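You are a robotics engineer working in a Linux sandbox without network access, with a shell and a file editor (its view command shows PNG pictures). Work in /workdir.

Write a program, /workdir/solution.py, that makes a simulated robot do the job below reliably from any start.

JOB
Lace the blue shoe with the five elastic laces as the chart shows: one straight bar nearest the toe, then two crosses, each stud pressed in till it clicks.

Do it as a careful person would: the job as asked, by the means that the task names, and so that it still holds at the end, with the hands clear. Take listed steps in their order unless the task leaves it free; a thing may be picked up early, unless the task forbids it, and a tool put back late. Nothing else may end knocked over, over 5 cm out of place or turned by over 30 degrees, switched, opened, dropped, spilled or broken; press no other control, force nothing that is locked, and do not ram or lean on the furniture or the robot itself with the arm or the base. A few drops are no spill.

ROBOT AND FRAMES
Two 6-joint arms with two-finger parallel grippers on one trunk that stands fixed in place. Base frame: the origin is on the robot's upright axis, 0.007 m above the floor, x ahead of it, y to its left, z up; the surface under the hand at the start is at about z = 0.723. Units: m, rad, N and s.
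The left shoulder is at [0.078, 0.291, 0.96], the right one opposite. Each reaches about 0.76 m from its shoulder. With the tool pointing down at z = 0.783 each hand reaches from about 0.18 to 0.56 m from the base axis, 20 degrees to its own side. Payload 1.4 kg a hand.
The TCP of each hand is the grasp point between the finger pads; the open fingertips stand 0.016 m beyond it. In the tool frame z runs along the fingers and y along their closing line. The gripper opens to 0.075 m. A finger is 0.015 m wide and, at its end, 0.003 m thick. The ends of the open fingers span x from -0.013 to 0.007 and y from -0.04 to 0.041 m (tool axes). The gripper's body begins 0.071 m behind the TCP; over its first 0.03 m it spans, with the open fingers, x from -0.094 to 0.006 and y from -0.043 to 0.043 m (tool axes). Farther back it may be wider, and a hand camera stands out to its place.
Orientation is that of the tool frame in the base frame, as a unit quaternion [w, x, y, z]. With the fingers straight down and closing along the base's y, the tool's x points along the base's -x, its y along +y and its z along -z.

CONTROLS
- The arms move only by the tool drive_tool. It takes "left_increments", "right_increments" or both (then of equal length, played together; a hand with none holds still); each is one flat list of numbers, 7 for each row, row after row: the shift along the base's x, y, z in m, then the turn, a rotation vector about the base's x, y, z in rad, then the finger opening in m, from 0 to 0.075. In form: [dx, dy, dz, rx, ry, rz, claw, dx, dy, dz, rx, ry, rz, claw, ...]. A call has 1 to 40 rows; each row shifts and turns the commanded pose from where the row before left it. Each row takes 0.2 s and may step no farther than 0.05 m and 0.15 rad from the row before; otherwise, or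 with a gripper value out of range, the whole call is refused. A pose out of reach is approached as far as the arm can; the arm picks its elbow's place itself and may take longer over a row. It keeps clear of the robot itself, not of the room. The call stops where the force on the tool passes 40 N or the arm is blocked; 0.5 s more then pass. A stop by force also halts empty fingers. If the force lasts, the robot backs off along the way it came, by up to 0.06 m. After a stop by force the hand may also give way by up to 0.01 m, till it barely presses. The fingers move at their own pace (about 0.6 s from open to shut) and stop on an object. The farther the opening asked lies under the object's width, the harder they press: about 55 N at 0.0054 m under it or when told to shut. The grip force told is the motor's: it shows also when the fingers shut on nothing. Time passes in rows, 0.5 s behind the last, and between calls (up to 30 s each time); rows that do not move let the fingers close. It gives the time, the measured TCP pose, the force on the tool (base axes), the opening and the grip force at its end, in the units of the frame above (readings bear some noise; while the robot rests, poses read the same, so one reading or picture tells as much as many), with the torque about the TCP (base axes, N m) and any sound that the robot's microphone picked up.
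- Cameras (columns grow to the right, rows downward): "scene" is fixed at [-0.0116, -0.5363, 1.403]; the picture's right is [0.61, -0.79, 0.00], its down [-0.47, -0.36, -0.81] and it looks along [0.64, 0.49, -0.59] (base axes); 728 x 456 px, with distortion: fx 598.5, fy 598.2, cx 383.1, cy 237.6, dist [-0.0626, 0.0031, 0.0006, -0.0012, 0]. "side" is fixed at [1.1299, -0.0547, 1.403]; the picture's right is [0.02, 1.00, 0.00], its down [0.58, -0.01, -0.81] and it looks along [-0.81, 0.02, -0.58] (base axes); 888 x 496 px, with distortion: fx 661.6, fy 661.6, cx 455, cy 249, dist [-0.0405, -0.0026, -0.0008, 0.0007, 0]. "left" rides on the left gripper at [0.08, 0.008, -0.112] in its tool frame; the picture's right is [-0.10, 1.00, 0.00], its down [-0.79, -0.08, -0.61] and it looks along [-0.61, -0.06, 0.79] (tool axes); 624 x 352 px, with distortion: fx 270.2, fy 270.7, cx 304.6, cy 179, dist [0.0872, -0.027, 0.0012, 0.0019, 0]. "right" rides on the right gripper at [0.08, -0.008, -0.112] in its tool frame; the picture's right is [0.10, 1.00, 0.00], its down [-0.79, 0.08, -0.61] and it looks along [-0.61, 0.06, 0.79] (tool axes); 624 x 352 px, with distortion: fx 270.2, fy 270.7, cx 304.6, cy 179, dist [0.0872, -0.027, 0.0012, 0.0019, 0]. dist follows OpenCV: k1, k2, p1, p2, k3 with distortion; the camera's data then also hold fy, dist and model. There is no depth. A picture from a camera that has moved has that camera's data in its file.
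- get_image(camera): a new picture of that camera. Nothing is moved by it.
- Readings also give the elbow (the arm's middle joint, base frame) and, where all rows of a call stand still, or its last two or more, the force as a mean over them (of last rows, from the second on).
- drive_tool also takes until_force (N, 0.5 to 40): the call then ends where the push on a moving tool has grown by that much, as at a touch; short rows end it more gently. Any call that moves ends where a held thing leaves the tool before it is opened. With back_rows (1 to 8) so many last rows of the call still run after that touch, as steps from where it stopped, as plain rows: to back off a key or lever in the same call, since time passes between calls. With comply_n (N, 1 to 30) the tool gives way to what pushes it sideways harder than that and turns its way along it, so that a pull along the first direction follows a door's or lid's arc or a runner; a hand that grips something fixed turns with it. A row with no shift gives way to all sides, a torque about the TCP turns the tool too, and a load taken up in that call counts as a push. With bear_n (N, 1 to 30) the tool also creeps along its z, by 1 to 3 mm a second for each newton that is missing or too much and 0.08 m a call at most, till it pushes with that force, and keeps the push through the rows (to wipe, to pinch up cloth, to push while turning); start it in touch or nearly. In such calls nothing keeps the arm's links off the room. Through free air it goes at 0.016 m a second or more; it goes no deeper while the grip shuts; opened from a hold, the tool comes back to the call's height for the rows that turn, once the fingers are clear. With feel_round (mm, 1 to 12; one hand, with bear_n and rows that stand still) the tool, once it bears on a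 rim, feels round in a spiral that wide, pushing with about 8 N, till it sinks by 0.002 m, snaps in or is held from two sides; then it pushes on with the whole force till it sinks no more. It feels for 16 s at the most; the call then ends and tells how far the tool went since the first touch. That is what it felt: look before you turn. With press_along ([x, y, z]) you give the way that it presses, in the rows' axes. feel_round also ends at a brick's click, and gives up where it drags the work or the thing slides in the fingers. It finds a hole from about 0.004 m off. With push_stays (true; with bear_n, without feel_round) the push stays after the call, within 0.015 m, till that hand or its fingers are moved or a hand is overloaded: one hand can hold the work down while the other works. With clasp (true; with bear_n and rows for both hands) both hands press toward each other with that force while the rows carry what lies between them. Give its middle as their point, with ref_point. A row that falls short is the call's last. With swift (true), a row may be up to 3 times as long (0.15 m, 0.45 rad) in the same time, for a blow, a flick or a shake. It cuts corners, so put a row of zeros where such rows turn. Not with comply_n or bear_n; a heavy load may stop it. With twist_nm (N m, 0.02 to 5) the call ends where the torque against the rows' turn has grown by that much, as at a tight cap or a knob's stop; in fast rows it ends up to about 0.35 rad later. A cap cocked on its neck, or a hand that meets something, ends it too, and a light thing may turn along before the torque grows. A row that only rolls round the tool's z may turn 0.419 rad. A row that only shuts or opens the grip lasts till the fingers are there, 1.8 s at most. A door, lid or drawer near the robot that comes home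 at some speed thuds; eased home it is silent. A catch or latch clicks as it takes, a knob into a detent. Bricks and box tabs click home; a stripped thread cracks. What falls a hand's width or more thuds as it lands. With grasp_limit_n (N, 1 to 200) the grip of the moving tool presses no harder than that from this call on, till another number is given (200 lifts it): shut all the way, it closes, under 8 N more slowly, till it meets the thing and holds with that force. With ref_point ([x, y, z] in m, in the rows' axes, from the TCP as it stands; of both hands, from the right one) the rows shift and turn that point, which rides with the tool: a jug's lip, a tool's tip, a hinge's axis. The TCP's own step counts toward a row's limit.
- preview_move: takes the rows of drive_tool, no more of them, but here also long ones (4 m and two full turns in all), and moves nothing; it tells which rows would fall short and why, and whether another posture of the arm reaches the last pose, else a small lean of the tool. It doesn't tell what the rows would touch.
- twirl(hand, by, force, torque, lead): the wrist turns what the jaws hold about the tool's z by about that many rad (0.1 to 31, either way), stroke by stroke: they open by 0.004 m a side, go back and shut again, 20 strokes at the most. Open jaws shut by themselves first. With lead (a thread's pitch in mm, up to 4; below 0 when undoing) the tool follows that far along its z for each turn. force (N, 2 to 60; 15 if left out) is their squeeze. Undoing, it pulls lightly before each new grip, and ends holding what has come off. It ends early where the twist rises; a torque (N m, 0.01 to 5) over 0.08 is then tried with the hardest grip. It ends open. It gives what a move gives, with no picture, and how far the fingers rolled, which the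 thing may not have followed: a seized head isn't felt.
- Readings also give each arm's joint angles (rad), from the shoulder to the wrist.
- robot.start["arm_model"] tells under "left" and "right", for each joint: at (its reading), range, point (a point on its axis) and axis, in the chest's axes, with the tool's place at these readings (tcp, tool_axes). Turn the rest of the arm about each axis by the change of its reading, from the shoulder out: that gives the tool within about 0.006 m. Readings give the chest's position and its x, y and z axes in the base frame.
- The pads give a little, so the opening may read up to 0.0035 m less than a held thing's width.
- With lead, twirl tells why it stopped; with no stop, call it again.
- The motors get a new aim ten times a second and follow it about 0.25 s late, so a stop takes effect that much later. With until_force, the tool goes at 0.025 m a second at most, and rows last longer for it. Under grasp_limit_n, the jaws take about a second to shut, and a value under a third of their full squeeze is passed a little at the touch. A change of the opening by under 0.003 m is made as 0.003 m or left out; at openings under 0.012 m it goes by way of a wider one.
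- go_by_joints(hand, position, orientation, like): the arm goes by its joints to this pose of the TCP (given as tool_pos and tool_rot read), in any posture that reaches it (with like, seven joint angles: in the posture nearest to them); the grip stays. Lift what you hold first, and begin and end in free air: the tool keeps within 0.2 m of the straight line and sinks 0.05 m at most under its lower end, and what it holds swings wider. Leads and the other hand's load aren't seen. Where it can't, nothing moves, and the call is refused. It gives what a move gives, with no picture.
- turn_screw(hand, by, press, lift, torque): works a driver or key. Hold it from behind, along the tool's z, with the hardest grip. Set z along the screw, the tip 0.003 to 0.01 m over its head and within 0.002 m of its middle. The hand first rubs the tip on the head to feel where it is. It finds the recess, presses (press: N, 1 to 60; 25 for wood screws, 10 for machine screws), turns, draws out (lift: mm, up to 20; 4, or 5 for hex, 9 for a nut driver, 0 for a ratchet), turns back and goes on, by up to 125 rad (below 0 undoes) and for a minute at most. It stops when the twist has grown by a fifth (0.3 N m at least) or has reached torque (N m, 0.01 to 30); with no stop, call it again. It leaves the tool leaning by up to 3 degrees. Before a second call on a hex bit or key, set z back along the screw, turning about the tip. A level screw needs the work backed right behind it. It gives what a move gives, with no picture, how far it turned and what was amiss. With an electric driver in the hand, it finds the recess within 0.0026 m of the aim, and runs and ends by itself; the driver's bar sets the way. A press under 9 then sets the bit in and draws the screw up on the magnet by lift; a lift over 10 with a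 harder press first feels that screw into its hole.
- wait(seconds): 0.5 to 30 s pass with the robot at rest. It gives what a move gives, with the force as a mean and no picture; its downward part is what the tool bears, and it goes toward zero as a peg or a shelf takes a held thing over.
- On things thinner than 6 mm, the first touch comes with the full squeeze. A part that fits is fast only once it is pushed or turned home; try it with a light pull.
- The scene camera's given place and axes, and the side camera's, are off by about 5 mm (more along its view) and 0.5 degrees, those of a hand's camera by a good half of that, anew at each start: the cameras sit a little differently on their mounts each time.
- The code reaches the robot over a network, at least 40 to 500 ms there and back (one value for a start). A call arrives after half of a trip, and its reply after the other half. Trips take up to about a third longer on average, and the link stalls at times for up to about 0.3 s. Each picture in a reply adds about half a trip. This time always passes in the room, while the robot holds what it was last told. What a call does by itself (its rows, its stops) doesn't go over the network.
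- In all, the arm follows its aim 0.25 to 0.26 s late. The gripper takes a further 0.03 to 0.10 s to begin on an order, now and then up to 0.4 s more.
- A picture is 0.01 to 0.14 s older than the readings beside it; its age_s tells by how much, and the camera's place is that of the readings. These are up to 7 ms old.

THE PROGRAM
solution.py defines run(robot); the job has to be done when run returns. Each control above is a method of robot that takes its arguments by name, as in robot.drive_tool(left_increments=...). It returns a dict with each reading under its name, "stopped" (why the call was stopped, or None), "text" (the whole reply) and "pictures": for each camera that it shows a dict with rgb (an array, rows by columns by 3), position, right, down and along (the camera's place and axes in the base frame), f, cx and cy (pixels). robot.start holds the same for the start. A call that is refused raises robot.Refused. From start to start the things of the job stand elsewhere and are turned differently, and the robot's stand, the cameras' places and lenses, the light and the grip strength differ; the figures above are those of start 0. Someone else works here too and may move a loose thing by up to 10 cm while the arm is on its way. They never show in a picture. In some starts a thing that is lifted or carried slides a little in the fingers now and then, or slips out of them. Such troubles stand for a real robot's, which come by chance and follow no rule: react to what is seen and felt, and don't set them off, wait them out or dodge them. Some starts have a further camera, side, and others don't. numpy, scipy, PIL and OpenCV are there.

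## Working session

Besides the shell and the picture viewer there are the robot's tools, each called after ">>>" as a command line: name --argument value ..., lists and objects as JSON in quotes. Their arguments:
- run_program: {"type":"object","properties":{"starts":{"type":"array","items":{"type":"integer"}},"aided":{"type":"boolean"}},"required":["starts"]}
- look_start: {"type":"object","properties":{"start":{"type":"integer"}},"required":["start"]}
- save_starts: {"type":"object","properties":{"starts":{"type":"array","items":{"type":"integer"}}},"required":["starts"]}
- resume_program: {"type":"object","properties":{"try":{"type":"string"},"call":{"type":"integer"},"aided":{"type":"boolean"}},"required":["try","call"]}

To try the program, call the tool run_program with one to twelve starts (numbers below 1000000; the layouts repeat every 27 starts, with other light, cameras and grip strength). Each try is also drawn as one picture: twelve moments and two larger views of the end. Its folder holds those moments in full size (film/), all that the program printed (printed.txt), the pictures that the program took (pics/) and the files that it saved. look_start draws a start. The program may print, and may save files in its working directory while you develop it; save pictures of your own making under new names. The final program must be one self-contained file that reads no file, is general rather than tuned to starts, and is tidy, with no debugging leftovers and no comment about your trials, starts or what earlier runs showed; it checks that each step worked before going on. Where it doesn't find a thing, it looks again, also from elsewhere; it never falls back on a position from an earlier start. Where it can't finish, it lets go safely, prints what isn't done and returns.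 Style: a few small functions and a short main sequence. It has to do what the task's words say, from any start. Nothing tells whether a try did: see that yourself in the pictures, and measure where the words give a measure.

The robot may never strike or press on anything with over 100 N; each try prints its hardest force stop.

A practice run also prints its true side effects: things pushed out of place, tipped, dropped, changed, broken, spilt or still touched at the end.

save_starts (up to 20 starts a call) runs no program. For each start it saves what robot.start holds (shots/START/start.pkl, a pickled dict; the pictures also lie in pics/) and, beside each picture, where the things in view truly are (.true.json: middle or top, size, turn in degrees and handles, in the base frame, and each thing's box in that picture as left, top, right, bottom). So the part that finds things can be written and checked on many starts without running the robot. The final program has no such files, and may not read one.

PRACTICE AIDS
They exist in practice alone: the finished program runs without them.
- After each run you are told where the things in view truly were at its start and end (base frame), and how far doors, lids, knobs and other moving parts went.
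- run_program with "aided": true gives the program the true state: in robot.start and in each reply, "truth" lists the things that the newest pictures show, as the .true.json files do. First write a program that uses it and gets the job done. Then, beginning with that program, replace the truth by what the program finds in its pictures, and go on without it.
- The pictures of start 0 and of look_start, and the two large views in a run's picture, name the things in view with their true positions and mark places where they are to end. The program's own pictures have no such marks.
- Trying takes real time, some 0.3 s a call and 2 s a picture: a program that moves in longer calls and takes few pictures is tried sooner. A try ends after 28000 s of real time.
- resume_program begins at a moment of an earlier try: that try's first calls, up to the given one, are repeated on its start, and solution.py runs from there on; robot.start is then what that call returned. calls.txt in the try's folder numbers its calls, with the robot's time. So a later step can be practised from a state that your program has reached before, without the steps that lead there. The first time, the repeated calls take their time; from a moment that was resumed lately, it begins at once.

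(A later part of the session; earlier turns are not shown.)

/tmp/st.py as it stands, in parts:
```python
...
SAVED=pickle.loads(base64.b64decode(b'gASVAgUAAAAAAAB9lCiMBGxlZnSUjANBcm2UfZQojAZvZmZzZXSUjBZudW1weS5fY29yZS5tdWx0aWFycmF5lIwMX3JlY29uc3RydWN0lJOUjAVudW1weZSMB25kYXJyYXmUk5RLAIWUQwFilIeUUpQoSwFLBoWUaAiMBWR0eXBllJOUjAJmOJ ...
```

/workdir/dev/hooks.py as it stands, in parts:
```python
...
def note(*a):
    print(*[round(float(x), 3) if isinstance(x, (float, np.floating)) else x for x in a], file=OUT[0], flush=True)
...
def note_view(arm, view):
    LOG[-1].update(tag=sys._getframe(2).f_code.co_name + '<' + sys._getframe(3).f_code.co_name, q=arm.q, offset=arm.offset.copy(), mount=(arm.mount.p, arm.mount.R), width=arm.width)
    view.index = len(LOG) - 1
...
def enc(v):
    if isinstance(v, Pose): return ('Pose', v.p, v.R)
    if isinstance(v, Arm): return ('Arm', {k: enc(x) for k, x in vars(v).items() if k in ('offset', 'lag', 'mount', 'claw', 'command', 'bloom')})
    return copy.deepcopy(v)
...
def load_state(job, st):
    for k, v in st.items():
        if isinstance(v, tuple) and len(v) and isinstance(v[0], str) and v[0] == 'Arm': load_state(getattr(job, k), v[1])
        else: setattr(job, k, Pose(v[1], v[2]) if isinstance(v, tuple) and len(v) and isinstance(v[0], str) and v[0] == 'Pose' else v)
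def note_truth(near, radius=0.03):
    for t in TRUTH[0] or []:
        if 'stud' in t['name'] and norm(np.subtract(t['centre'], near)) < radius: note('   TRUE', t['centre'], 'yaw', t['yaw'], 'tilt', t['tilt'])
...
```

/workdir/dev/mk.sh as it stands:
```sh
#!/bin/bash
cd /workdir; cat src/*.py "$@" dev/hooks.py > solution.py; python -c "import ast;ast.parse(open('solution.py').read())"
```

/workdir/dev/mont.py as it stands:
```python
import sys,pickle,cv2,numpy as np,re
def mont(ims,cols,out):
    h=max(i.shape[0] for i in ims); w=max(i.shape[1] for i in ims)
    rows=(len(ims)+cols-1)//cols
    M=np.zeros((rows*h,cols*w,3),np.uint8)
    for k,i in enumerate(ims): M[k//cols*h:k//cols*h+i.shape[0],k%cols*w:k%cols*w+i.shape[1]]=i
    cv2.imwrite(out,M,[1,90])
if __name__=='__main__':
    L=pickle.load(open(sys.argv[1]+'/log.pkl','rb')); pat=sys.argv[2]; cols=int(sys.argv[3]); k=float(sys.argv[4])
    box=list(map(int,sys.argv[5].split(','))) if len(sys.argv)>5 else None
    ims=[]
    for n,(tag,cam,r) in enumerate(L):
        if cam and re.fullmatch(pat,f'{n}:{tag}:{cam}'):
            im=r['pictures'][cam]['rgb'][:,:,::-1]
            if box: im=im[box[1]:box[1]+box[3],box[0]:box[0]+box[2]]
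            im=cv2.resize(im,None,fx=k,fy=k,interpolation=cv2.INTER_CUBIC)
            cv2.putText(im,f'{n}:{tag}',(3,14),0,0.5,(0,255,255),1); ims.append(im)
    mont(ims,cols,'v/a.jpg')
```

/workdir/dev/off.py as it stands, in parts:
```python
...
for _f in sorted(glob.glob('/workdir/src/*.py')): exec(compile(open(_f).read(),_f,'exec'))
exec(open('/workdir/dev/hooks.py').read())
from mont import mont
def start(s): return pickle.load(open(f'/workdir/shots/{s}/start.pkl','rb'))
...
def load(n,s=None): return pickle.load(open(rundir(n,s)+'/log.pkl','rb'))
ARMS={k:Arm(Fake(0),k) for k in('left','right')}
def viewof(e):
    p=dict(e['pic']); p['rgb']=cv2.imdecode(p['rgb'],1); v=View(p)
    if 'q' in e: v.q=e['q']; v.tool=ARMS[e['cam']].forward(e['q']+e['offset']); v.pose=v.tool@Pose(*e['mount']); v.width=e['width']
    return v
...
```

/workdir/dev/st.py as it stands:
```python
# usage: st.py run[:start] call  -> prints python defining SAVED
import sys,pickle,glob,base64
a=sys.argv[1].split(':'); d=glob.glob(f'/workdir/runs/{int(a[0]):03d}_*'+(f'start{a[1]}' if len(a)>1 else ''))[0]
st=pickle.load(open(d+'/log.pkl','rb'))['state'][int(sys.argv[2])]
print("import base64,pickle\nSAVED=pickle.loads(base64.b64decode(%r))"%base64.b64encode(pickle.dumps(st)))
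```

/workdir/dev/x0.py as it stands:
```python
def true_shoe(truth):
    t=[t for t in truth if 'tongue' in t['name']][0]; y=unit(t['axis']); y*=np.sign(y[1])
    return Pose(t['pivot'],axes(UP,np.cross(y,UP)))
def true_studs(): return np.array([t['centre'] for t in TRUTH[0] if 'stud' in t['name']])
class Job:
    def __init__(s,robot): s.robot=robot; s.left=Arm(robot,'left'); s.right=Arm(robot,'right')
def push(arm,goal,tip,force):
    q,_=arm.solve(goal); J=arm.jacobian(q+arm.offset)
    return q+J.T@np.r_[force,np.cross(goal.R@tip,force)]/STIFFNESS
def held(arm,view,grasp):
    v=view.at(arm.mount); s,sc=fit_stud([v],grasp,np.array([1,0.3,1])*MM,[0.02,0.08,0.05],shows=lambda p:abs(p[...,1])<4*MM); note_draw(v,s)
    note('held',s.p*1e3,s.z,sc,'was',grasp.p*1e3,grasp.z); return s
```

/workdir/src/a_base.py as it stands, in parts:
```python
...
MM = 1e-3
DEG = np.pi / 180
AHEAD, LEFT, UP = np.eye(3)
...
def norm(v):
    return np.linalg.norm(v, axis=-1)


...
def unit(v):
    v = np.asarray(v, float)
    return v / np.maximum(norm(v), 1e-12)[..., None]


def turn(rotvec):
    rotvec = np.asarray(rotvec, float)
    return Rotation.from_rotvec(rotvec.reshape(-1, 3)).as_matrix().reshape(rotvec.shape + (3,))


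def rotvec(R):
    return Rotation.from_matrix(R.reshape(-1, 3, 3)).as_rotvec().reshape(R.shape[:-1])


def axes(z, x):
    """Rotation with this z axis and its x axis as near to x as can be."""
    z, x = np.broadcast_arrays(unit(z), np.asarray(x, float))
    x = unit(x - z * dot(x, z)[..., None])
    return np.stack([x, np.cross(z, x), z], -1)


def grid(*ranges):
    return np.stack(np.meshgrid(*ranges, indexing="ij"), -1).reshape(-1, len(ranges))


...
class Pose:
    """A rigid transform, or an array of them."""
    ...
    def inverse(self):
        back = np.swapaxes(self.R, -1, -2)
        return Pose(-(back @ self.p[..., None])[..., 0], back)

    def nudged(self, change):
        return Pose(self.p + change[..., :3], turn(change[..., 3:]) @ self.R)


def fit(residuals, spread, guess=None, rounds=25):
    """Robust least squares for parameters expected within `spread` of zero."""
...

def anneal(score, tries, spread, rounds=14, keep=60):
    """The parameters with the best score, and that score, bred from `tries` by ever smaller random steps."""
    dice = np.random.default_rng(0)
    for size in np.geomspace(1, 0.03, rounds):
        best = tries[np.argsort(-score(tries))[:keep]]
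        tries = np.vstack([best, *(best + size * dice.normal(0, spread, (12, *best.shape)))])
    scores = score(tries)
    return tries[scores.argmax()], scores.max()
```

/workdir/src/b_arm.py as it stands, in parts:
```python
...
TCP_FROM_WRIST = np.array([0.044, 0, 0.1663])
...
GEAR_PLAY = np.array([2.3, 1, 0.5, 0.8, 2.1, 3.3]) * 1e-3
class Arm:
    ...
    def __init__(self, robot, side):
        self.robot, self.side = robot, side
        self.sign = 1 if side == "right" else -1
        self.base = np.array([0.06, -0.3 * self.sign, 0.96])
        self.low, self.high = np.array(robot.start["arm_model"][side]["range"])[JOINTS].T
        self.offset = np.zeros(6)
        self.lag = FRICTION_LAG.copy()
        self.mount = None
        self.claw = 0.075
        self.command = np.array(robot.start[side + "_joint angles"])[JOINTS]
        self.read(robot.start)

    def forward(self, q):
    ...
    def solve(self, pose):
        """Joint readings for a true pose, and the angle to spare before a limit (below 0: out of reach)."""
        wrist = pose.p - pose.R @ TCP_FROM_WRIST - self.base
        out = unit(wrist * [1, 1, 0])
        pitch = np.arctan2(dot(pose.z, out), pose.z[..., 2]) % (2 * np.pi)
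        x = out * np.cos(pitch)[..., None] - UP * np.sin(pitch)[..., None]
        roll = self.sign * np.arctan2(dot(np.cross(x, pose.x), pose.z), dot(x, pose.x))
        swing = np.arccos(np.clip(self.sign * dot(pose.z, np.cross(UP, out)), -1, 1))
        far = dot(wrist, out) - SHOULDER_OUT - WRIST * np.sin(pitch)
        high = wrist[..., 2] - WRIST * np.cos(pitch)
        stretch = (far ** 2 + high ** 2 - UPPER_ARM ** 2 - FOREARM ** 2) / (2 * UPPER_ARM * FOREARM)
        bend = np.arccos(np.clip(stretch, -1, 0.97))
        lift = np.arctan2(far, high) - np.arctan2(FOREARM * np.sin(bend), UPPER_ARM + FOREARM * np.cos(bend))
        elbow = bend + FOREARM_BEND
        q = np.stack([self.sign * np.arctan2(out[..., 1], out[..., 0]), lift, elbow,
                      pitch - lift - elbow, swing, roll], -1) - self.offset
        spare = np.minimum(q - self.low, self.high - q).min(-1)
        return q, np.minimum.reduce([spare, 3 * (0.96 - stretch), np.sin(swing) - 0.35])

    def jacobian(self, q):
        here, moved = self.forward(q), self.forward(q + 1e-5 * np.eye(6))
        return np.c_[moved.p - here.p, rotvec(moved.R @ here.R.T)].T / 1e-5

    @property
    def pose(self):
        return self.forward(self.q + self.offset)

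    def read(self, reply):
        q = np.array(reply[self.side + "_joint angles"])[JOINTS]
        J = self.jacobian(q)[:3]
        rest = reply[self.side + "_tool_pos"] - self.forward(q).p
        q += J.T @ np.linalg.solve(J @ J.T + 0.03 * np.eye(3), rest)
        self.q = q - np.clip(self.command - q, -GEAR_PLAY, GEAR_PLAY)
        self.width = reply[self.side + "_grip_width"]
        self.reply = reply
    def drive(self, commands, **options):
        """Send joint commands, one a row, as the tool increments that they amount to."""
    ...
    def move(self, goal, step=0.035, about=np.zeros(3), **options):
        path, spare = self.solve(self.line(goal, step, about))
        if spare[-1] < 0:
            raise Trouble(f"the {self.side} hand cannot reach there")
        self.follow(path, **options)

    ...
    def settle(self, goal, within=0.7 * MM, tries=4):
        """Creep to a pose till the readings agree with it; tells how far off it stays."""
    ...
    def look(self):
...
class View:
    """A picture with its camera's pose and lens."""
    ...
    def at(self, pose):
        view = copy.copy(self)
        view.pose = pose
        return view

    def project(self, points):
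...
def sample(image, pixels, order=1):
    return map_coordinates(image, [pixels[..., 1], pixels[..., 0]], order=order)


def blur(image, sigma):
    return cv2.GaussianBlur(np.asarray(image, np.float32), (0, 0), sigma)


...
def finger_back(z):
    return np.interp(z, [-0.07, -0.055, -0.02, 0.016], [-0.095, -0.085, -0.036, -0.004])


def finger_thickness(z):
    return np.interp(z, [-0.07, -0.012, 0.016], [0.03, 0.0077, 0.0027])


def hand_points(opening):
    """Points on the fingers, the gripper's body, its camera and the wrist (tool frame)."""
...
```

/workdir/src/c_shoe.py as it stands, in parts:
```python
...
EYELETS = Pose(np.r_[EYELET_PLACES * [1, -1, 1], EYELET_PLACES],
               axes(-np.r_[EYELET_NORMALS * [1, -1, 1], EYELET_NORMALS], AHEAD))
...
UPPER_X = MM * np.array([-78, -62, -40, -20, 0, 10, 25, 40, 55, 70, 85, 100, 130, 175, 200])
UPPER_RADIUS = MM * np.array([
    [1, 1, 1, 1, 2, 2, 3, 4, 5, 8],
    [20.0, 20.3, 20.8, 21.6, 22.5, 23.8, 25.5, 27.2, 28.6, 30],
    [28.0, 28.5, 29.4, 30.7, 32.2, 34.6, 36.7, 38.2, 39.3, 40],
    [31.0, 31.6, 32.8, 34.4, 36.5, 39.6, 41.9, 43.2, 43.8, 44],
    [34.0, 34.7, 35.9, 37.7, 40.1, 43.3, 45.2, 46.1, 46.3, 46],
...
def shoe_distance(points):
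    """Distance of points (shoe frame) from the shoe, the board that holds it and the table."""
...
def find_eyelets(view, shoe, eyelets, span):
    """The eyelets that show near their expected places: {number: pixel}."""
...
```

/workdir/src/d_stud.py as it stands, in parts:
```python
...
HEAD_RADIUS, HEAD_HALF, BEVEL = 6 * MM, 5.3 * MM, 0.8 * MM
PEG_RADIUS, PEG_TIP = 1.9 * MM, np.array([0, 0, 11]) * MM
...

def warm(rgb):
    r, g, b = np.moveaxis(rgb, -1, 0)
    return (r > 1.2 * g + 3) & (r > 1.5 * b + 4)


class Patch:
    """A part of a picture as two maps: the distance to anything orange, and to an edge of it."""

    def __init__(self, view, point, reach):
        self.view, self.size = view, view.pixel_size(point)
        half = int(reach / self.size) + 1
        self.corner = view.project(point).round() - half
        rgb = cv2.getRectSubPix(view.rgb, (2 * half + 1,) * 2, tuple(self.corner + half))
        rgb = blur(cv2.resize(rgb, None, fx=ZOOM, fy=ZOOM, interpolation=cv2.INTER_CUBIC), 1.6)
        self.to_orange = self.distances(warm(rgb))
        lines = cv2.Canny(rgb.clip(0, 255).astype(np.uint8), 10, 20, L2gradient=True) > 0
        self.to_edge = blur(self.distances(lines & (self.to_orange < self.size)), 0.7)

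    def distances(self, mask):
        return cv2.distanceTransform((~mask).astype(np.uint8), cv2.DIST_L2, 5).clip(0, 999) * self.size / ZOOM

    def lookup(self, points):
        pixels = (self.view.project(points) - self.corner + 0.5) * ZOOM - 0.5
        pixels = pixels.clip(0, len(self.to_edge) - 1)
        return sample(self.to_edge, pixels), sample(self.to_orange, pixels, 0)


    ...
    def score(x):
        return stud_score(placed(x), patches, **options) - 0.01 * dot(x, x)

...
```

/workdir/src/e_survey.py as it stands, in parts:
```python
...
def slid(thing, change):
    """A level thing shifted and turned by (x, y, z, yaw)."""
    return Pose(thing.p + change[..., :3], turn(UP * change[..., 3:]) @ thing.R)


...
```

View /workdir/v/a.jpg

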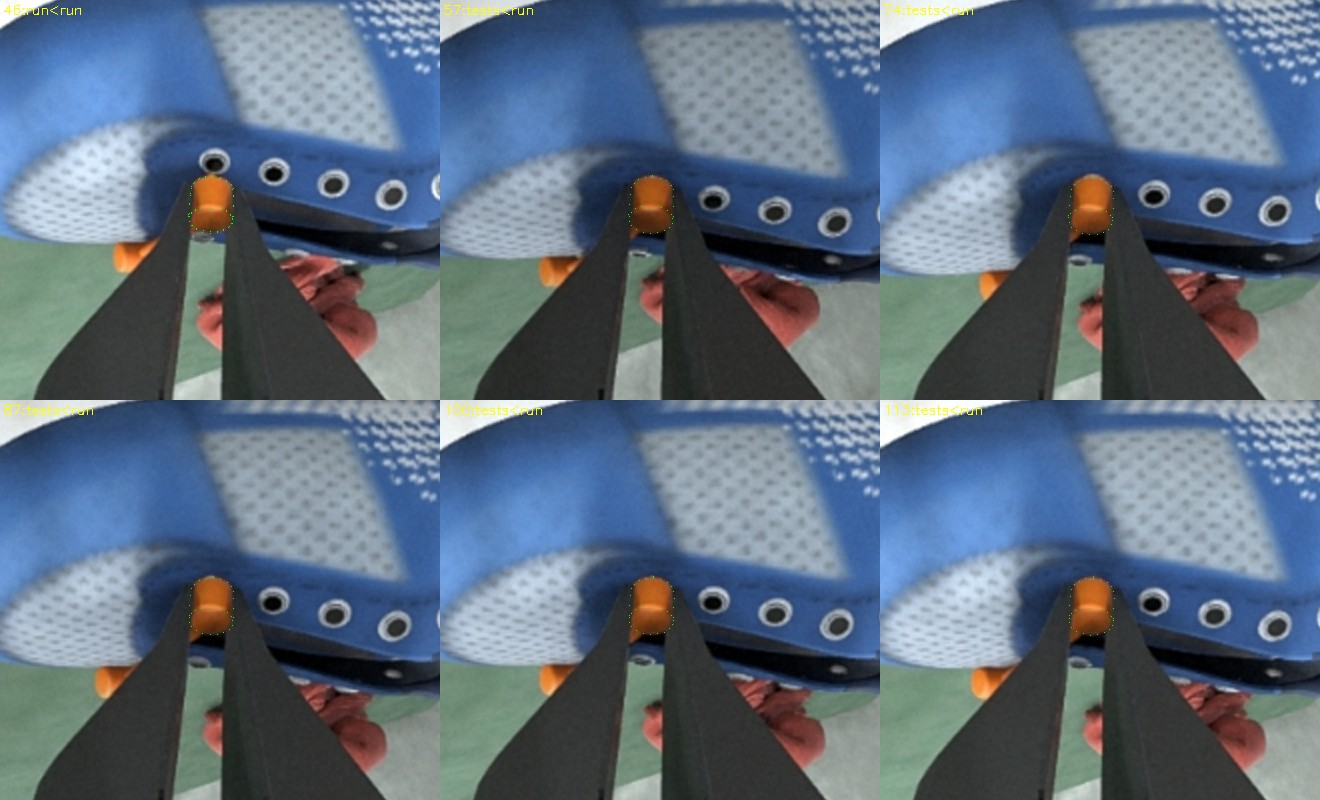

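```bash
cd /workdir && cat > /tmp/t4.py <<'E'
exec(open('/workdir/dev/off.py').read()); exec(open('/workdir/dev/x0.py').read())
a=ARMS['right']; ALL={}
for s,runs in ((7,(11,12,16)),(1,(12,))):
    S=[]
    for n in runs:
        D=load(n,s); st=list(D['state'].values())[0]; shoe=Pose(*st['shoe'][1:]); mount=Pose(*st['right'][1]['mount'][1:]); off=st['right'][1]['offset']
        print(mount.p*1e3,rotvec(mount.R)*1e3)
        for e in D['log'][1:9 if n!=12 else 99]:
            v=viewof(e); v.pose=a.forward(e['q']+off)@mount; f=find_eyelets(v,shoe,range(10),15)
            m=[m for m in D['mov'] if m['call']<e['call']][-1]; lag=m['command']-m['q']
            if n>=16: v.q=v.q+np.sign(lag)*GEAR_PLAY
            v.rgb=None; S.append((v,list(f),np.array(list(f.values())),lag))
    ALL[s]=(S,mount,true_shoe(json.load(open(f'shots/{s}/pics/000_scene.true.json'))['things']))
def grav(q,com):
    J=a.jacobian(q); P=a.forward(q); return J.T@np.r_[-UP,np.cross(P.R@com,-UP)]
for s,(S,mount,shoe) in ALL.items():
    G=np.array([grav(v.q,np.array([-0.02,0,-0.11])) for v,*_ in S]); Q=np.array([v.q for v,*_ in S]); L=np.array([l for *_,l in S])
    if s==7: print(np.c_[Q[:8],G[:8]])
    scale=np.array([1,0.4,0.3,0.1,0.05,0.02])
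    for name,use in [('play',(0,0,0,0)),('grav',(1,0,0,0)),('gsign',(0,1,0,0)),('gain',(0,0,1,0)),('mount',(0,0,0,1)),('grav+mount',(1,0,0,1)),('all',(1,1,0,1))]:
        def res(x):
            q=Q+x[:6]+x[10:16]*np.sign(L)+use[0]*x[16:22]*G/scale+use[1]*x[22:28]*np.tanh(10*G/scale)+use[2]*x[28:34]*(Q-Q.mean(0))
            C=a.forward(q)@mount.nudged(x[34:40]*use[3]); P=slid(shoe,x[6:10])(EYELETS.p)
            return np.vstack([v.at(C[k]).project(P[f])-px for k,(v,f,px,l) in enumerate(S)])
        x=fit(lambda x:res(x)/0.5,[0.03]*6+[0.001,0.001,0.001,0.005]+[0.005]*6+[0.02]*6+[0.005]*6+[0.01]*6+[0.004]*3+[0.01]*3,rounds=40)
        print(s,name,'res',round(np.median(norm(res(x))),2),'off',x[:6]*1e3,'shoe',x[6:10]*1e3,'play',x[10:16]*1e3); 
        for k,u in enumerate(use):
            if u: print('      ',k,x[16+6*k:22+6*k]*1e3)
E
python /tmp/t4.py
```

```text
[  81.26   -8.24 -112.71] [-538.34 -485.74 1415.16]
[  81.29   -8.09 -112.75] [-537.83 -486.45 1415.81]
[  81.33   -7.95 -112.79] [-537.22 -487.29 1416.17]
[  81.94   -6.34 -110.57] [-537.87 -482.49 1419.23]
[[-0.36  0.51  1.42  1.16  1.56 -0.17  0.    0.36  0.23 -0.02 -0.   -0.  ]
 [-0.72  0.49  1.71  0.89  0.88  0.02 -0.    0.34  0.22 -0.02  0.04 -0.02]
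 [-0.38  0.45  1.58  1.01  1.55  1.   -0.    0.36  0.25  0.    0.02 -0.  ]
 [-0.16  0.71  1.25  1.25  1.94  0.21  0.    0.39  0.22 -0.03 -0.02  0.01]
 [-0.4   0.24  1.95  0.58  1.43 -0.2  -0.    0.32  0.26  0.02  0.   -0.  ]
 [-0.    0.44  1.81  0.76  2.21 -0.37  0.    0.33  0.22 -0.01 -0.04  0.01]
 [-0.37  0.47  1.55  1.05  1.43 -1.39  0.    0.37  0.25  0.01 -0.02  0.  ]
 [-0.54  0.89  0.95  1.51  1.13 -0.58  0.    0.41  0.21 -0.05  0.01 -0.01]]
7 play res 0.66 off [ 17.61  -3.38  11.22 -67.    45.52  22.7 ] shoe [13.04 -1.32 -0.96  4.33] play [-2.   -0.6  -0.41 -0.44 -1.89 -4.98]
7 grav res 0.47 off [ 13.17 -22.51  28.91 -40.14  45.05  17.69] shoe [ 6.72 -0.91 -3.95  2.45] play [-1.93 -0.6  -0.54 -0.73 -2.17 -0.27]
       0 [  0.    33.87 -32.15  23.95  12.74   7.33]
7 gsign res 0.6 off [ 15.78   8.78  10.24 -63.46  45.73  20.8 ] shoe [10.65 -1.18 -5.66  3.71] play [-1.91 -0.64 -0.63 -0.71 -1.92 -3.18]
       1 [0.   0.23 0.27 0.72 3.79 1.4 ]
7 gain res 0.4 off [  9.64 -20.01  39.97 -46.65  45.88  19.46] shoe [-0.55  0.48 -3.   -2.62] play [-2.35 -0.65 -0.48 -0.62 -2.03 -1.86]
       2 [ 16.62  26.07  -7.48 -15.66 -22.92  -1.92]
7 mount res 0.38 off [ 13.75  35.15  10.97 -71.1   46.3    7.84] shoe [  9.47  -1.82 -13.06   6.54] play [-2.23 -0.7  -0.58 -0.78 -2.15 -2.04]
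       3 [-3.13 -1.14 -4.93 -9.24 15.07  1.84]
7 grav+mount res 0.31 off [ 10.4  -62.08  44.59 -38.87  46.44  15.83] shoe [ 1.63 -0.16 -0.21 -1.91] play [-2.2  -0.74 -0.44 -0.56 -2.19 -0.72]
       0 [ -0.    65.28 -32.4   13.43  11.46   2.99]
       3 [-1.11 -0.29 -5.29 -3.73  8.35  1.86]
7 all res 0.28 off [ 12.04 -46.58  36.59 -39.41  46.93  18.98] shoe [ 3.3  -0.07 -1.35 -3.61] play [-2.23 -0.67 -0.42 -0.46 -2.24 -0.6 ]
       0 [  0.    55.1  -29.84  20.6    9.52   3.43]
       1 [ 0.   -0.71  0.65 -1.88 -0.07  0.72]
       3 [-0.55 -0.46 -4.37 -4.8   4.17  2.22]
1 play res 0.44 off [ 12.2   -1.03   5.08 -14.52  24.03  -8.24] shoe [ 1.43  0.23  0.25 -3.7 ] play [-2.6  -1.55 -0.6  -1.09 -2.25 -3.78]
1 grav res 0.39 off [ 10.84 -16.18  14.86  11.03  21.82 -13.79] shoe [-1.74  0.12 -0.28 -0.92] play [-2.7  -1.47 -0.57 -1.17 -2.18 -1.18]
       0 [  0.    24.76 -29.61  26.48   7.57   3.67]
1 gsign res 0.43 off [ 11.43   6.81  -3.75  -2.41  22.02 -10.38] shoe [ 0.08  0.21 -0.92 -2.61] play [-2.74 -1.51 -0.63 -1.17 -2.12 -1.17]
       1 [ 0.    0.18 -0.1   1.24  2.51  4.52]
1 gain res 0.35 off [  9.15 -25.15  45.86  -9.67  22.23 -17.28] shoe [-10.37  -0.15  -0.57   1.91] play [-2.97 -1.54 -0.58 -1.09 -2.03 -1.36]
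       2 [ 24.32  24.26  -5.32 -10.44 -11.13  -4.7 ]
1 mount res 0.38 off [ 11.92  21.47   3.93 -12.71  23.76 -12.79] shoe [-1.07  0.41 -6.4  -5.05] play [-2.69 -1.47 -0.65 -1.28 -2.19 -2.47]
       3 [ -2.48  -1.91  -3.66 -11.5   10.85   0.13]
1 grav+mount res 0.33 off [ 10.69 -29.28  32.68   2.14  22.86 -13.84] shoe [-5.93  0.46  0.21 -5.6 ] play [-2.83 -1.52 -0.53 -1.16 -2.11 -1.17]
       0 [  0.    38.53 -26.77   5.56  -4.37   8.94]
       3 [ -1.96  -2.07  -6.38 -12.25   5.55   0.13]
1 all res 0.28 off [ 11.18  -0.61  39.8    8.79  23.14 -14.22] shoe [-1.61  0.28 -0.45 -2.79] play [-2.78 -1.44 -0.58 -1.03 -2.23 -1.57]
       0 [ -0.    20.59 -60.9   45.5   -8.02   0.81]
       1 [ 0.   -0.02  0.67 -4.66 -2.98  5.52]
       3 [ -1.89  -1.91  -5.22 -10.55   2.03  -0.  ]
```

```bash
cd /workdir && cat > dev/x6.py <<'E'
def tipoff(a,hole,g): 
    s=a.pose@g; return (hole.inverse()(s(PEG_TIP))*1e3).round(1), ((s.z@hole.R)[:2]/DEG).round()
def run(robot):
    job=Job(robot); load_state(job,SAVED); a=job.right; a.read(robot.start); g=job.grasp; hole=job.hole
    g=Pose(g.p,axes([0.31,0,0.95],g.x)); hole=hole@Pose([-1*MM,0,0]); lag=a.lag.copy()
    for dx,dy,rx,ry in CASES:
        note('CASE',dx,dy,rx,ry)
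        tip=hole@Pose([dx*MM,dy*MM,0],turn([rx*DEG,ry*DEG,0])); T=tip@Pose(-PEG_TIP)@g.inverse()
        if a.solve(T)[1]<0.03: continue
        a.move(T+-hole.z*0.008); a.settle(T+-hole.z*0.002,tries=4); note('at',*tipoff(a,hole,g)); T=T+tip.z*0.003; a.move(T); note('down',*tipoff(a,hole,g))
        for f in (4,9,15,21,28):
            c=push(a,T,g(PEG_TIP),hole.z*f); a.drive(list(np.linspace(a.command,c,4)[1:])); note('F',f,*tipoff(a,hole,g),'SNAP' if 'snap' in a.heard else '')
            if 'snap' in a.heard: 
                held(a,a.look(),g); note_truth(a.pose.p,0.03); return
        a.drive(list(np.linspace(a.command,a.q,6)[1:])); a.lag=lag.copy()
        a.move(a.pose+-hole.z*0.012)
E
python dev/st.py 16 46 > /tmp/st.py; echo "CASES=[(0,3.5,0,0),(0,-3.5,0,0),(3.5,0,0,0),(-3.5,0,0,0),(0,2.5,0,0),(0,-2.5,0,0),(2.5,0,0,0),(-2.5,0,0,0),(0,1.5,0,0),(0,-1.5,0,0)]" >> /tmp/st.py; dev/mk.sh dev/x0.py /tmp/st.py dev/x6.py
```

```text
(no output)
```

>>> resume_program --try "016_start7" --call 46 --aided true

```text
start 7: the program ran to its end; ended at 103 s after 9 calls; force stops 0; side effects: elastic a is still touched; picture: runs/017_start7/film.png
truly, at the start (base frame, m): orange elastic lace middle [0.585, -0.032, 0.756]; lace stud middle [0.554, -0.028, 0.756], turned -98.0 degrees; lace stud middle [0.616, -0.037, 0.756], turned 82.0 degrees; orange elastic lace middle [0.579, -0.074, 0.756]; lace stud middle [0.548, -0.069, 0.756], turned -98.0 degrees; lace stud middle [0.61, -0.078, 0.756], turned 82.0 degrees; orange elastic lace middle [0.573, -0.115, 0.756]; lace stud middle [0.542, -0.111, 0.756], turned -98.0 degrees; lace stud middle [0.604, -0.12, 0.756], turned 82.0 degrees; orange elastic lace middle [0.567, -0.157, 0.756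]; lace stud middle [0.536, -0.152, 0.756], turned -98.0 degrees; lace stud middle [0.598, -0.161, 0.756], turned 82.0 degrees; orange elastic lace middle [0.561, -0.199, 0.756]; lace stud middle [0.53, -0.194, 0.756], turned -98.0 degrees; lace stud middle [0.592, -0.203, 0.756], turned 82.0 degrees; blue shoe tongue middle [0.456, -0.444, 0.84], turned to -6.5 degrees (shut -43.0, open 0.0)
truly, at the end (base frame, m): orange elastic lace middle [0.585, -0.032, 0.756]; lace stud middle [0.554, -0.028, 0.756], turned -98.0 degrees; lace stud middle [0.616, -0.037, 0.756], turned 82.0 degrees; orange elastic lace middle [0.579, -0.074, 0.756]; lace stud middle [0.548, -0.069, 0.756], turned -98.0 degrees; lace stud middle [0.61, -0.078, 0.756], turned 82.0 degrees; orange elastic lace middle [0.573, -0.115, 0.756]; lace stud middle [0.542, -0.111, 0.756], turned -98.0 degrees; lace stud middle [0.603, -0.12, 0.756], turned 82.0 degrees; orange elastic lace middle [0.567, -0.157, 0.756]; lace stud middle [0.536, -0.152, 0.756], turned -98.0 degrees; lace stud middle [0.597, -0.162, 0.756], turned 82.0 degrees; orange elastic lace middle [0.398, -0.439, 0.831]; lace stud middle [0.413, -0.413, 0.834], turned 167.0 degrees; lace stud middle [0.38, -0.463, 0.825], turned -144.0 degrees; blue shoe tongue middle [0.456, -0.444, 0.84], turned to -6.5 degrees (shut -43.0, open 0.0)
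truly, parts that move: blue shoe tongue turns from -43 (shut) to 0 (open) degrees: -6.5 at the start, -6.5 to -6.5 on the way, -6.5 at the end
```

```bash
cd /workdir; grep -vE "^  \[.*  $|^survey|^settle" runs/017*/out.txt | cut -c1-200 | tr '\n' ' ' | sed 's/CASE/\nCASE/g' | tr -s ' '; python dev/st.py 16 46 > /tmp/st.py; echo "CASES=[(0,0,0,30),(0,0,25,0),(0,0,-25,0),(0,0,0,20),(0,0,15,0),(0,0,0,10)]" >> /tmp/st.py; dev/mk.sh dev/x0.py /tmp/st.py dev/x6.py
```

```text
CASE 0 3.5 0 0 at [ 0. 4.1 -1.9] [ 0. -0.] down [-0.2 0.7 0.5] [-0. -1.] F 4 [0. 0.5 0.6] [-0. -0.] F 9 [ 0.1 -0.4 1.8] [ 0. -1.] F 15 [ 0.4 -0.2 4.2] [ 0. -1.] [8] r t=102.5 lag [ -9 62 32 26 -22 3] F [-3.2, 2.5, 14.5] w 0.01 50.6 ['heard: snap'] F 21 [0.2 0.1 5.8] [ 0. -1.] SNAP held [ 2.72 -0. 11.76] [0.29 0.01 0.96] 0.451 was [ 3.01 0.05 11.9 ] [0.31 0. 0.95] TRUE [0.413, -0.413, 0.834] yaw 167.0 tilt 26 
```

>>> resume_program --try "016_start7" --call 46 --aided true

```text
start 7: the program ran to its end; ended at 209 s after 74 calls; force stops 0; side effects: elastic a is still touched; picture: runs/018_start7/film.png
truly, at the start (base frame, m): orange elastic lace middle [0.585, -0.032, 0.756]; lace stud middle [0.554, -0.028, 0.756], turned -98.0 degrees; lace stud middle [0.616, -0.037, 0.756], turned 82.0 degrees; orange elastic lace middle [0.579, -0.074, 0.756]; lace stud middle [0.548, -0.069, 0.756], turned -98.0 degrees; lace stud middle [0.61, -0.078, 0.756], turned 82.0 degrees; orange elastic lace middle [0.573, -0.115, 0.756]; lace stud middle [0.542, -0.111, 0.756], turned -98.0 degrees; lace stud middle [0.604, -0.12, 0.756], turned 82.0 degrees; orange elastic lace middle [0.567, -0.157, 0.756]; lace stud middle [0.536, -0.152, 0.756], turned -98.0 degrees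; lace stud middle [0.598, -0.161, 0.756], turned 82.0 degrees; orange elastic lace middle [0.561, -0.199, 0.756]; lace stud middle [0.53, -0.194, 0.756], turned -98.0 degrees; lace stud middle [0.592, -0.203, 0.756], turned 82.0 degrees; blue shoe tongue middle [0.456, -0.444, 0.84], turned to -6.5 degrees (shut -43.0, open 0.0)
truly, at the end (base frame, m): orange elastic lace middle [0.585, -0.032, 0.756]; lace stud middle [0.554, -0.028, 0.756], turned -98.0 degrees; lace stud middle [0.616, -0.037, 0.756], turned 82.0 degrees; orange elastic lace middle [0.579, -0.074, 0.756]; lace stud middle [0.548, -0.069, 0.756], turned -98.0 degrees; lace stud middle [0.61, -0.078, 0.756], turned 82.0 degrees; orange elastic lace middle [0.573, -0.115, 0.756]; lace stud middle [0.542, -0.111, 0.756], turned -98.0 degrees; lace stud middle [0.603, -0.12, 0.756], turned 82.0 degrees; orange elastic lace middle [0.567, -0.157, 0.756]; lace stud middle [0.536, -0.152, 0.756], turned -98.0 degrees; lace stud middle [0.597, -0.162, 0.756], turned 82.0 degrees; orange elastic lace middle [0.391, -0.431, 0.834]; lace stud middle [0.411, -0.411, 0.834], turned 166.0 degrees; lace stud middle [0.365, -0.445, 0.826], turned -152.0 degrees; blue shoe tongue middle [0.454, -0.442, 0.84], turned to -6.7 degrees (shut -43.0, open 0.0)
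truly, parts that move: blue shoe tongue turns from -43 (shut) to 0 (open) degrees: -6.5 at the start, -6.7 to -6.5 on the way, -6.7 at the end
```

```bash
cd /workdir; grep -vE "^  \[.*  $|^survey|^settle" runs/018*/out.txt | cut -c1-200 | tr '\n' ' ' | sed 's/CASE/\nCASE/g' | tr -s ' '
```

```text
CASE 0 0 0 30 at [-0.5 0.6 -3.2] [29. 0.] down [0.9 0.1 1.5] [29. -0.] F 4 [0.8 0.1 1.4] [29. -0.] F 9 [-0.1 0.4 2.1] [29. -0.] F 15 [-0.6 1.1 2.9] [28. 0.] F 21 [-0.8 1.3 3.5] [28. 0.] F 28 [-0.8 1.6 4.2] [28. 0.] 
CASE 0 0 25 0 at [-1.5 2. -0.9] [ -0. -24.] down [-0.3 -1. 1.4] [ -0. -24.] F 4 [-1.2 -1.2 1.3] [ -0. -25.] F 9 [-0.2 -0.6 1.6] [ 0. -24.] F 15 [-0.1 0.2 2.3] [ 0. -24.] F 21 [-0.6 4.4 5.7] [ -0. -23.] F 28 [-0.7 5.7 6.5] [ -0. -23.] 
CASE 0 0 -25 0 at [ 0.5 -0.4 -1.9] [ 0. 24.] down [0.1 0.2 0.2] [ 0. 24.] F 4 [0.7 0.1 0.3] [ 0. 24.] F 9 [-0.1 -0. 0.5] [ 0. 24.] F 15 [-0.2 0.7 2.3] [ 0. 24.] F 21 [-0.2 0.5 2.9] [ 0. 24.] F 28 [-0. 0.5 4.5] [-0. 24.] 
CASE 0 0 0 20 at [-0.1 -0.6 -2.1] [19. -0.] down [ 0.9 -3.8 -0.3] [19. -1.] F 4 [ 0.8 -3.6 -0.6] [19. -1.] F 9 [ 0.1 -3.4 -0.2] [19. -1.] F 15 [-0.2 -3.1 0.4] [19. -1.] F 21 [-0.1 -3. 0.8] [19. -1.] F 28 [-0.4 -1.5 2.7] [19. -0.] 
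CASE 0 0 15 0 at [-0.8 1.8 -0.7] [ -0. -15.] down [-0.7 0.5 1.1] [ -0. -15.] F 4 [-0.9 0.6 1.1] [ -0. -15.] F 9 [-0.8 1. 2. ] [ -0. -14.] F 15 [-0.7 1.2 2.3] [ -0. -14.] F 21 [-0.8 3.1 3.9] [ -0. -14.] F 28 [-1. 6.4 6. ] [ -0. -14.] 
CASE 0 0 0 10 at [-0.5 -1.2 -2.4] [10. -0.] down [0.2 1.7 0.5] [10. 0.] F 4 [0.1 1.9 0.2] [10. 0.] F 9 [-0.3 2.4 0.8] [10. 0.] [73] r t=208.9 lag [ -7 46 19 -6 -54 12] F [-3.5, 2.4, 11.0] w 0.01 51.5 ['heard: snap'] F 15 [-0.4 2.8 4.8] [10. 1.] SNAP held [ 2.52 -0.03 12.29] [0.3 0.01 0.95] 0.399 was [ 3.01 0.05 11.9 ] [0.31 0. 0.95] TRUE [0.411, -0.411, 0.834] yaw 166.0 tilt 29 
```

```bash
cd /workdir && cat >> src/b_arm.py <<'E'
def finger_distance(points, opening):
    """Distance of points (tool frame) from the nearer finger."""
    x, y, z = np.moveaxis(points, -1, 0)
    inward = abs(y) - opening / 2
    return np.maximum.reduce([x - 0.007, 0.75 * (finger_back(z) - x), z - 0.016,
                              -inward, inward - finger_thickness(z)])


E
cat > /tmp/t5.py <<'E'
exec(open('/workdir/dev/off.py').read()); exec(open('/workdir/dev/x0.py').read())
a=ARMS['right']; print(a.low,a.high)
SH={}
for s in range(27):
    try: SH[s]=true_shoe(json.load(open(f'shots/{s}/pics/000_scene.true.json'))['things'])
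    except Exception: pass
def grasp(phi,th):
    R=turn(-LEFT*th[:,None])@turn(UP*phi[:,None]); deep=abs(np.sin(phi))<0.55
    depth=np.minimum(4-5.25*abs(np.sin(th)),np.where(deep,9,2.5-2.2/np.cos(np.minimum(abs(th),1))))*MM
    return Pose(np.array([1.25,0,16])*MM-depth[:,None]*R[...,2],R)
def clear(shoe,T,w): return shoe_distance((shoe.inverse()@T)(hand_points(w))).min(-1)
def normal(p): return unit([shoe_distance((p+1e-3*d)[None])[0]-shoe_distance((p-1e-3*d)[None])[0] for d in np.eye(3)])
def rest(p):
    p=np.array(p)*MM
    for _ in range(5): p=p+normal(p)*(0.006-shoe_distance(p[None])[0])
    return p
th=np.arange(-90,91,5)*DEG
def rng(ok): return '%4d..%3d'%(th[ok].min()/DEG,th[ok].max()/DEG) if ok.any() else '    -    '
for s,shoe in sorted(SH.items(),key=lambda k:norm((k[1].p-a.base)[:2]))[::2]:
    d=shoe.p-a.base; line=f"{s:2d} r={norm(d[:2]):.2f} rel={(np.arctan2(shoe.x[1],shoe.x[0])-np.arctan2(d[1],d[0]))/DEG:4.0f} ins:"
    for e in (0,1,2,3,4,8,9):
        seat=shoe@Pose(EYELETS.p[e]-EYELETS.z[e]*HEAD_HALF,axes(EYELETS.z[e],LEFT)); ok=False
        for dphi in (-30,0,30):
            T=seat@grasp(th*0+(90+dphi)*DEG,th).inverse(); ok=ok|((a.solve(T)[1]>0.05)&(a.solve(T+-0.01*seat.z)[1]>0.03)&(clear(shoe,T,0.012)>0))
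        line+=rng(ok)
    line+=' pick:'
    for p in ((-15,-33,7),(15,-38,5),(15,38,5),(45,-35,15),(45,35,15)):
        p=rest(p); n=normal(p); x=unit(UP-n*n[2]); z=np.cross(x,n); z*=np.sign(z[0]) 
        if p[0]<0: z=unit([0.93,-0.37,0]); z=unit(z-n*(z@n)); x=np.cross(n,z)
        st=shoe@Pose(p,axes(z,x*np.sign(x[1]))); ok=False
        for dphi in (-30,-15,0,15,30):
            T=st@grasp(th*0+(90+dphi)*DEG,th).inverse(); ok=ok|((a.solve(T)[1]>0.05)&(clear(shoe,T,0.018)>0))
        line+=rng(ok)
    print(line)
E
python /tmp/t5.py
```

```text
[-2.58 -1.54  0.03 -1.54  0.03 -2.06] [3.02 2.06 3.05 1.54 3.11 2.06]
 4 r=0.34 rel=   5 ins: -50.. 40 -45.. 45 -50.. 50 -65.. 40 -70.. 20 -65.. 40 -70.. 29 pick:  29.. 90  29.. 90  35.. 90  25.. 90  29.. 90
15 r=0.35 rel=   4 ins: -50.. 40 -45.. 45 -50.. 50 -65.. 40 -70.. 20 -65.. 40 -70.. 25 pick:  29.. 90  29.. 90  35.. 90  25.. 90  29.. 90
20 r=0.36 rel=  -2 ins: -50.. 40 -45.. 45 -50.. 50 -59.. 40 -70.. 25 -59.. 40 -70.. 20 pick:  29.. 90  35.. 90  29.. 90  29.. 90  25.. 90
14 r=0.37 rel=   0 ins: -50.. 40 -45.. 45 -50.. 45 -65.. 35 -75.. 20 -65.. 35 -75.. 20 pick:  25.. 90  29.. 90  29.. 90  25.. 90  25.. 90
22 r=0.38 rel=  -1 ins: -50.. 40 -45.. 45 -50.. 45 -65.. 35 -75.. 20 -65.. 35 -75.. 14 pick:  25.. 90  29.. 90  29.. 90  25.. 90  25.. 90
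16 r=0.38 rel=  -1 ins: -50.. 40 -45.. 45 -50.. 45 -65.. 35 -75.. 14 -65.. 35 -75.. 14 pick:  25.. 90  29.. 90  29.. 90  25.. 90  25.. 90
 2 r=0.39 rel= -33 ins: -50.. 55 -45.. 55 -50.. 50 -65.. 40 -80.. 35 -65.. 20 -80..-20 pick:  14.. 90  35.. 90  25.. 90  29.. 90  29.. 75
 1 r=0.39 rel=  -2 ins: -50.. 40 -45.. 45 -50.. 40 -65.. 29 -75.. 14 -65.. 29 -75.. 10 pick:  25.. 90  29.. 90  29.. 90  25.. 90  25.. 90
13 r=0.41 rel=  -5 ins: -50.. 40 -45.. 40 -50.. 35 -65.. 25 -80.. 10 -65.. 25 -80..  5 pick:  25.. 90  29.. 90  25.. 90  25.. 90  20.. 85
24 r=0.43 rel=  -1 ins: -50.. 35 -45.. 35 -50.. 35 -65.. 20 -80..  5 -65.. 20 -80..  0 pick:  20.. 90  25.. 90  25.. 90  20.. 85  20.. 85
 6 r=0.45 rel=   6 ins: -55.. 29 -45.. 29 -50.. 25 -65.. 10 -80..-10 -65.. 14 -80..  0 pick:  20.. 90  25.. 90  25.. 90  20.. 75  20.. 85
```

```bash
cd /workdir && python - <<'E'
s=open('src/b_arm.py').read()
s=s.replace("""        self.offset = np.zeros(6)
""","""        self.offset, self.shift = np.zeros(6), np.zeros(3)
""")
s=s.replace("wrist = pose.p - pose.R @ TCP_FROM_WRIST - self.base","wrist = pose.p - pose.R @ (TCP_FROM_WRIST + self.shift) - self.base")
s=s.replace("""    @property
    def pose(self):
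        return self.forward(self.q + self.offset)
""","""    def true_pose(self, q):
        return self.forward(q + self.offset) @ Pose(self.shift)

    @property
    def pose(self):
        return self.true_pose(self.q)
""")
open('src/b_arm.py','w').write(s)
s=open('dev/hooks.py').read()
s=s.replace("offset=arm.offset.copy(),","offset=arm.offset.copy(), shift=arm.shift.copy(),").replace("('offset', 'lag', 'mount', 'claw', 'command', 'bloom')","('offset', 'shift', 'lag', 'mount', 'claw', 'command', 'held', 'q', 'glimpses')")
open('dev/hooks.py','w').write(s)
s=open('dev/off.py').read()
s=s.replace("forward(e['q']+e['offset']);","forward(e['q']+e['offset'])@Pose(e.get('shift',np.zeros(3)));")
open('dev/off.py','w').write(s)
E
cat > src/e_find.py <<'E'
# ---------------------------------------------------------------- finding the shoe and the holder

# Holder frame: origin amid the studs' heads, x along the laces. Lace k has the studs k and k + 5.
HOLDER_STUDS = Pose(grid([-0.031, 0.031], 0.042 * np.arange(-2, 3), [0]),
                    axes(-UP, np.repeat([AHEAD, -AHEAD], 5, 0)))
TABLE_BELOW_HOLDER = 20 * MM
TABLE_ABOUT = 0.73


def blue(rgb):
    r, g, b = np.moveaxis(rgb, -1, 0)
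    return (b > 1.15 * r) & (b > 1.05 * g)


def grey(rgb):
    r, g, b = np.moveaxis(rgb, -1, 0)
    return (rgb.max(-1) < 135) & (g < 1.1 * np.maximum(r, b)) & (np.ptp(rgb, axis=-1) < 0.4 * g)


def warm(rgb):
    r, g, b = np.moveaxis(rgb, -1, 0)
    return (r > 1.15 * g + 3) & (r > 1.5 * b + 4)


def orange(rgb):
    r, g, b = np.moveaxis(rgb, -1, 0)
    return warm(rgb) & (g > 1.3 * b)


def shoe_looks():
    """Points of the shoe on its board, each with the colour test that it should pass (+1) or fail (-1)."""
    angle = np.arange(10) * 10 * DEG
    half = np.stack(np.broadcast_arrays(UPPER_X[:, None], UPPER_RADIUS * np.sin(angle),
                                        UPPER_RADIUS * np.cos(angle) - 0.025), -1)[1:-1, 1::3].reshape(-1, 3)
    along = np.linspace(-0.09, 0.21, 9)
    return [(np.r_[half, half * [1, -1, 1]], blue, 1), (grid(along, [-0.072, 0.072], [-0.058]), warm, 1),
            (grid(along, [-0.125, 0.125], [-0.079]), blue, -1), (grid(along, [-0.125, 0.125], [-0.079]), warm, -1)]


def holder_looks(laces):
    """The same for the holder with these laces in it."""
    across = HOLDER_STUDS.p[laces, 1]
    between = grid([-0.04, 0, 0.03], 0.042 * np.array([-2.4, -1.5, -0.5, 0.5, 1.5, 2.4]), [-0.006])
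    return [(grid([-0.034, -0.028, 0.028, 0.034], np.r_[across - 0.003, across + 0.003], [0]), orange, 1),
            (between, grey, 0.7), (between, warm, -0.5), (grid([-0.08], [-0.08, 0, 0.08], [-0.02]), grey, -0.2),
            (grid([-0.03, 0.03], [-0.135, 0.135], [-0.02]), grey, -0.3)]


def find_thing(views, looks, level):
    """The pose on the table that best gives a thing its looks in the pictures, and how well the best one fits."""
    maps = [[blur(test(view.rgb), 1.2) for _, test, _ in looks] for view in views]

    def placed(x):
        return slid(Pose([0, 0, level]), x)

    def matches(x):
        return np.maximum(0, [sum(weight * sample(image, view.project(placed(x)(points))).mean(-1)
                                  for image, (points, _, weight) in zip(images, looks))
                              for view, images in zip(views, maps)])

    tries = grid(np.arange(0.25, 0.8, 0.008), np.arange(-0.6, 0.6, 0.008), [0], np.arange(-1, 1.01, 0.125))
    x, _ = anneal(lambda x: (matches(x) ** 2).sum(0) - (x[:, 2] / 0.06) ** 2, tries, [0.006, 0.006, 0.004, 0.06])
    return placed(x), matches(x).max()


E
python - <<'E'
s=open('/workdir/src/d_stud.py').read()
i=s.index('def warm'); j=s.index('class Patch'); open('/workdir/src/d_stud.py','w').write(s[:i]+s[j:])
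s=open('/workdir/src/a_base.py').read()
s=s.replace("best = tries[np.argsort(-score(tries))[:keep]]","scores = np.concatenate([score(part) for part in np.array_split(tries, len(tries) // 4000 + 1)])\n        best = tries[np.argsort(-scores)[:keep]]")
s=s.replace("""    scores = score(tries)
    return tries[scores.argmax()], scores.max()""","""    return best[0], scores.max()""").replace("rounds=14","rounds=15")
open('/workdir/src/a_base.py','w').write(s)
E
cat > /tmp/t6.py <<'E'
exec(open('/workdir/dev/off.py').read()); exec(open('/workdir/dev/x0.py').read())
def yaw(P): return np.arctan2(P.x[1],P.x[0])/DEG
for s in range(int(sys.argv[1]),27,2):
    st=start(s); T=sum([json.load(open(f))['things'] for f in glob.glob(f'shots/{s}/pics/*.true.json')],[])
    views=[View(p) for k,p in st['pictures'].items() if k!='side']; t=time.time()
    S,a=find_thing(views,shoe_looks(),0.81); H,b=find_thing(views,holder_looks(list(range(5))),0.75)
    try: sh=true_shoe(T); es=(sh.inverse()(S.p)*1e3).round(),round(yaw(S)-yaw(sh))
    except Exception: es=S.p,round(yaw(S))
    P=np.unique([t['centre'] for t in T if 'stud' in t['name']],axis=0)
    print(s,'shoe',*es,round(a,2),'holder',len(P),((H.p-P.mean(0))*1e3).round(),round(yaw(H)),round(b,2),round(time.time()-t))
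E
python /tmp/t6.py 0 > /tmp/o0 & python /tmp/t6.py 1 > /tmp/o1; wait; sort -n /tmp/o0 /tmp/o1
```

```text
0 shoe [ 0.43 -0.3   0.81] 3 1.42 holder 10 [-18. -12.  15.] 0 1.56 12
1 shoe [-16.   0.  -7.] 1 1.43 holder 10 [ -1.  13. -10.] -22 1.48 12
2 shoe [-8. 18. -5.] 0 1.14 holder 10 [-4.  9.  2.] -30 1.11 12
3 shoe [13. 10. -9.] -5 1.21 holder 10 [11. -1.  5.] -9 1.54 12
4 shoe [  9.   7. -18.] 2 1.36 holder 10 [ -3. -11.  -1.] 1 1.53 12
5 shoe [ -8.  12. -13.] 1 1.19 holder 10 [-10.  28. -17.] 26 1.54 12
6 shoe [  5.   5. -14.] 2 1.06 holder 10 [15. 19. -8.] -4 1.57 13
7 shoe [-3.  6. -4.] 1 1.25 holder 10 [ 7. 11.  3.] -8 1.56 13
8 shoe [ 0.47 -0.34  0.81] 11 1.46 holder 10 [-3.  5.  9.] 2 1.61 11
9 shoe [ 11.  14. -11.] -3 1.26 holder 10 [ 9.  8. -4.] -14 1.04 12
10 shoe [  2.   5. -11.] 0 1.65 holder 10 [-17.   5.   2.] 9 1.13 13
11 shoe [ 0.47 -0.33  0.81] 5 1.39 holder 10 [-4. 10.  8.] 3 1.54 13
12 shoe [-10.  15. -14.] 3 1.19 holder 10 [ 7. -8.  8.] -21 1.33 14
13 shoe [  6.  -4. -10.] 5 1.12 holder 10 [18. 11. -9.] -15 1.53 14
14 shoe [ -1.   0. -11.] 2 1.24 holder 10 [  6.  -3. -16.] -33 1.29 12
15 shoe [-6.  6. -3.] -1 1.13 holder 10 [-3.  8. -3.] -16 1.59 13
16 shoe [-13.   2.  -0.] -1 1.02 holder 10 [-14.  -1.   6.] -7 1.33 12
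17 shoe [-11.  -6.   4.] 4 1.06 holder 10 [-7.  3.  5.] -7 1.49 14
18 shoe [ 0.51 -0.19  0.79] 17 1.18 holder 10 [-1. -2. -3.] 11 1.59 12
19 shoe [  1.  -2. -18.] 1 1.57 holder 10 [-6. -3.  2.] -17 1.44 13
20 shoe [-15.   2.  -6.] -2 1.7 holder 10 [-3.  2. 15.] -4 1.64 12
21 shoe [ 0.49 -0.35  0.8 ] 2 1.63 holder 10 [ 1. -7. -2.] -13 1.62 12
22 shoe [-3.  4. -0.] 6 1.18 holder 10 [-8.  6.  9.] 3 1.64 14
23 shoe [-1. -3.  9.] 2 1.47 holder 10 [ -5. -11.  22.] 3 1.53 11
24 shoe [ -1.   9. -17.] -1 1.43 holder 10 [-2.  5.  2.] 5 1.59 13
25 shoe [ 0.48 -0.3   0.78] 2 1.04 holder 10 [-8. -9. 22.] 5 1.61 11
26 shoe [-10.  -0.  12.] 4 1.18 holder 10 [-6. 11. 13.] -20 1.34 13
```

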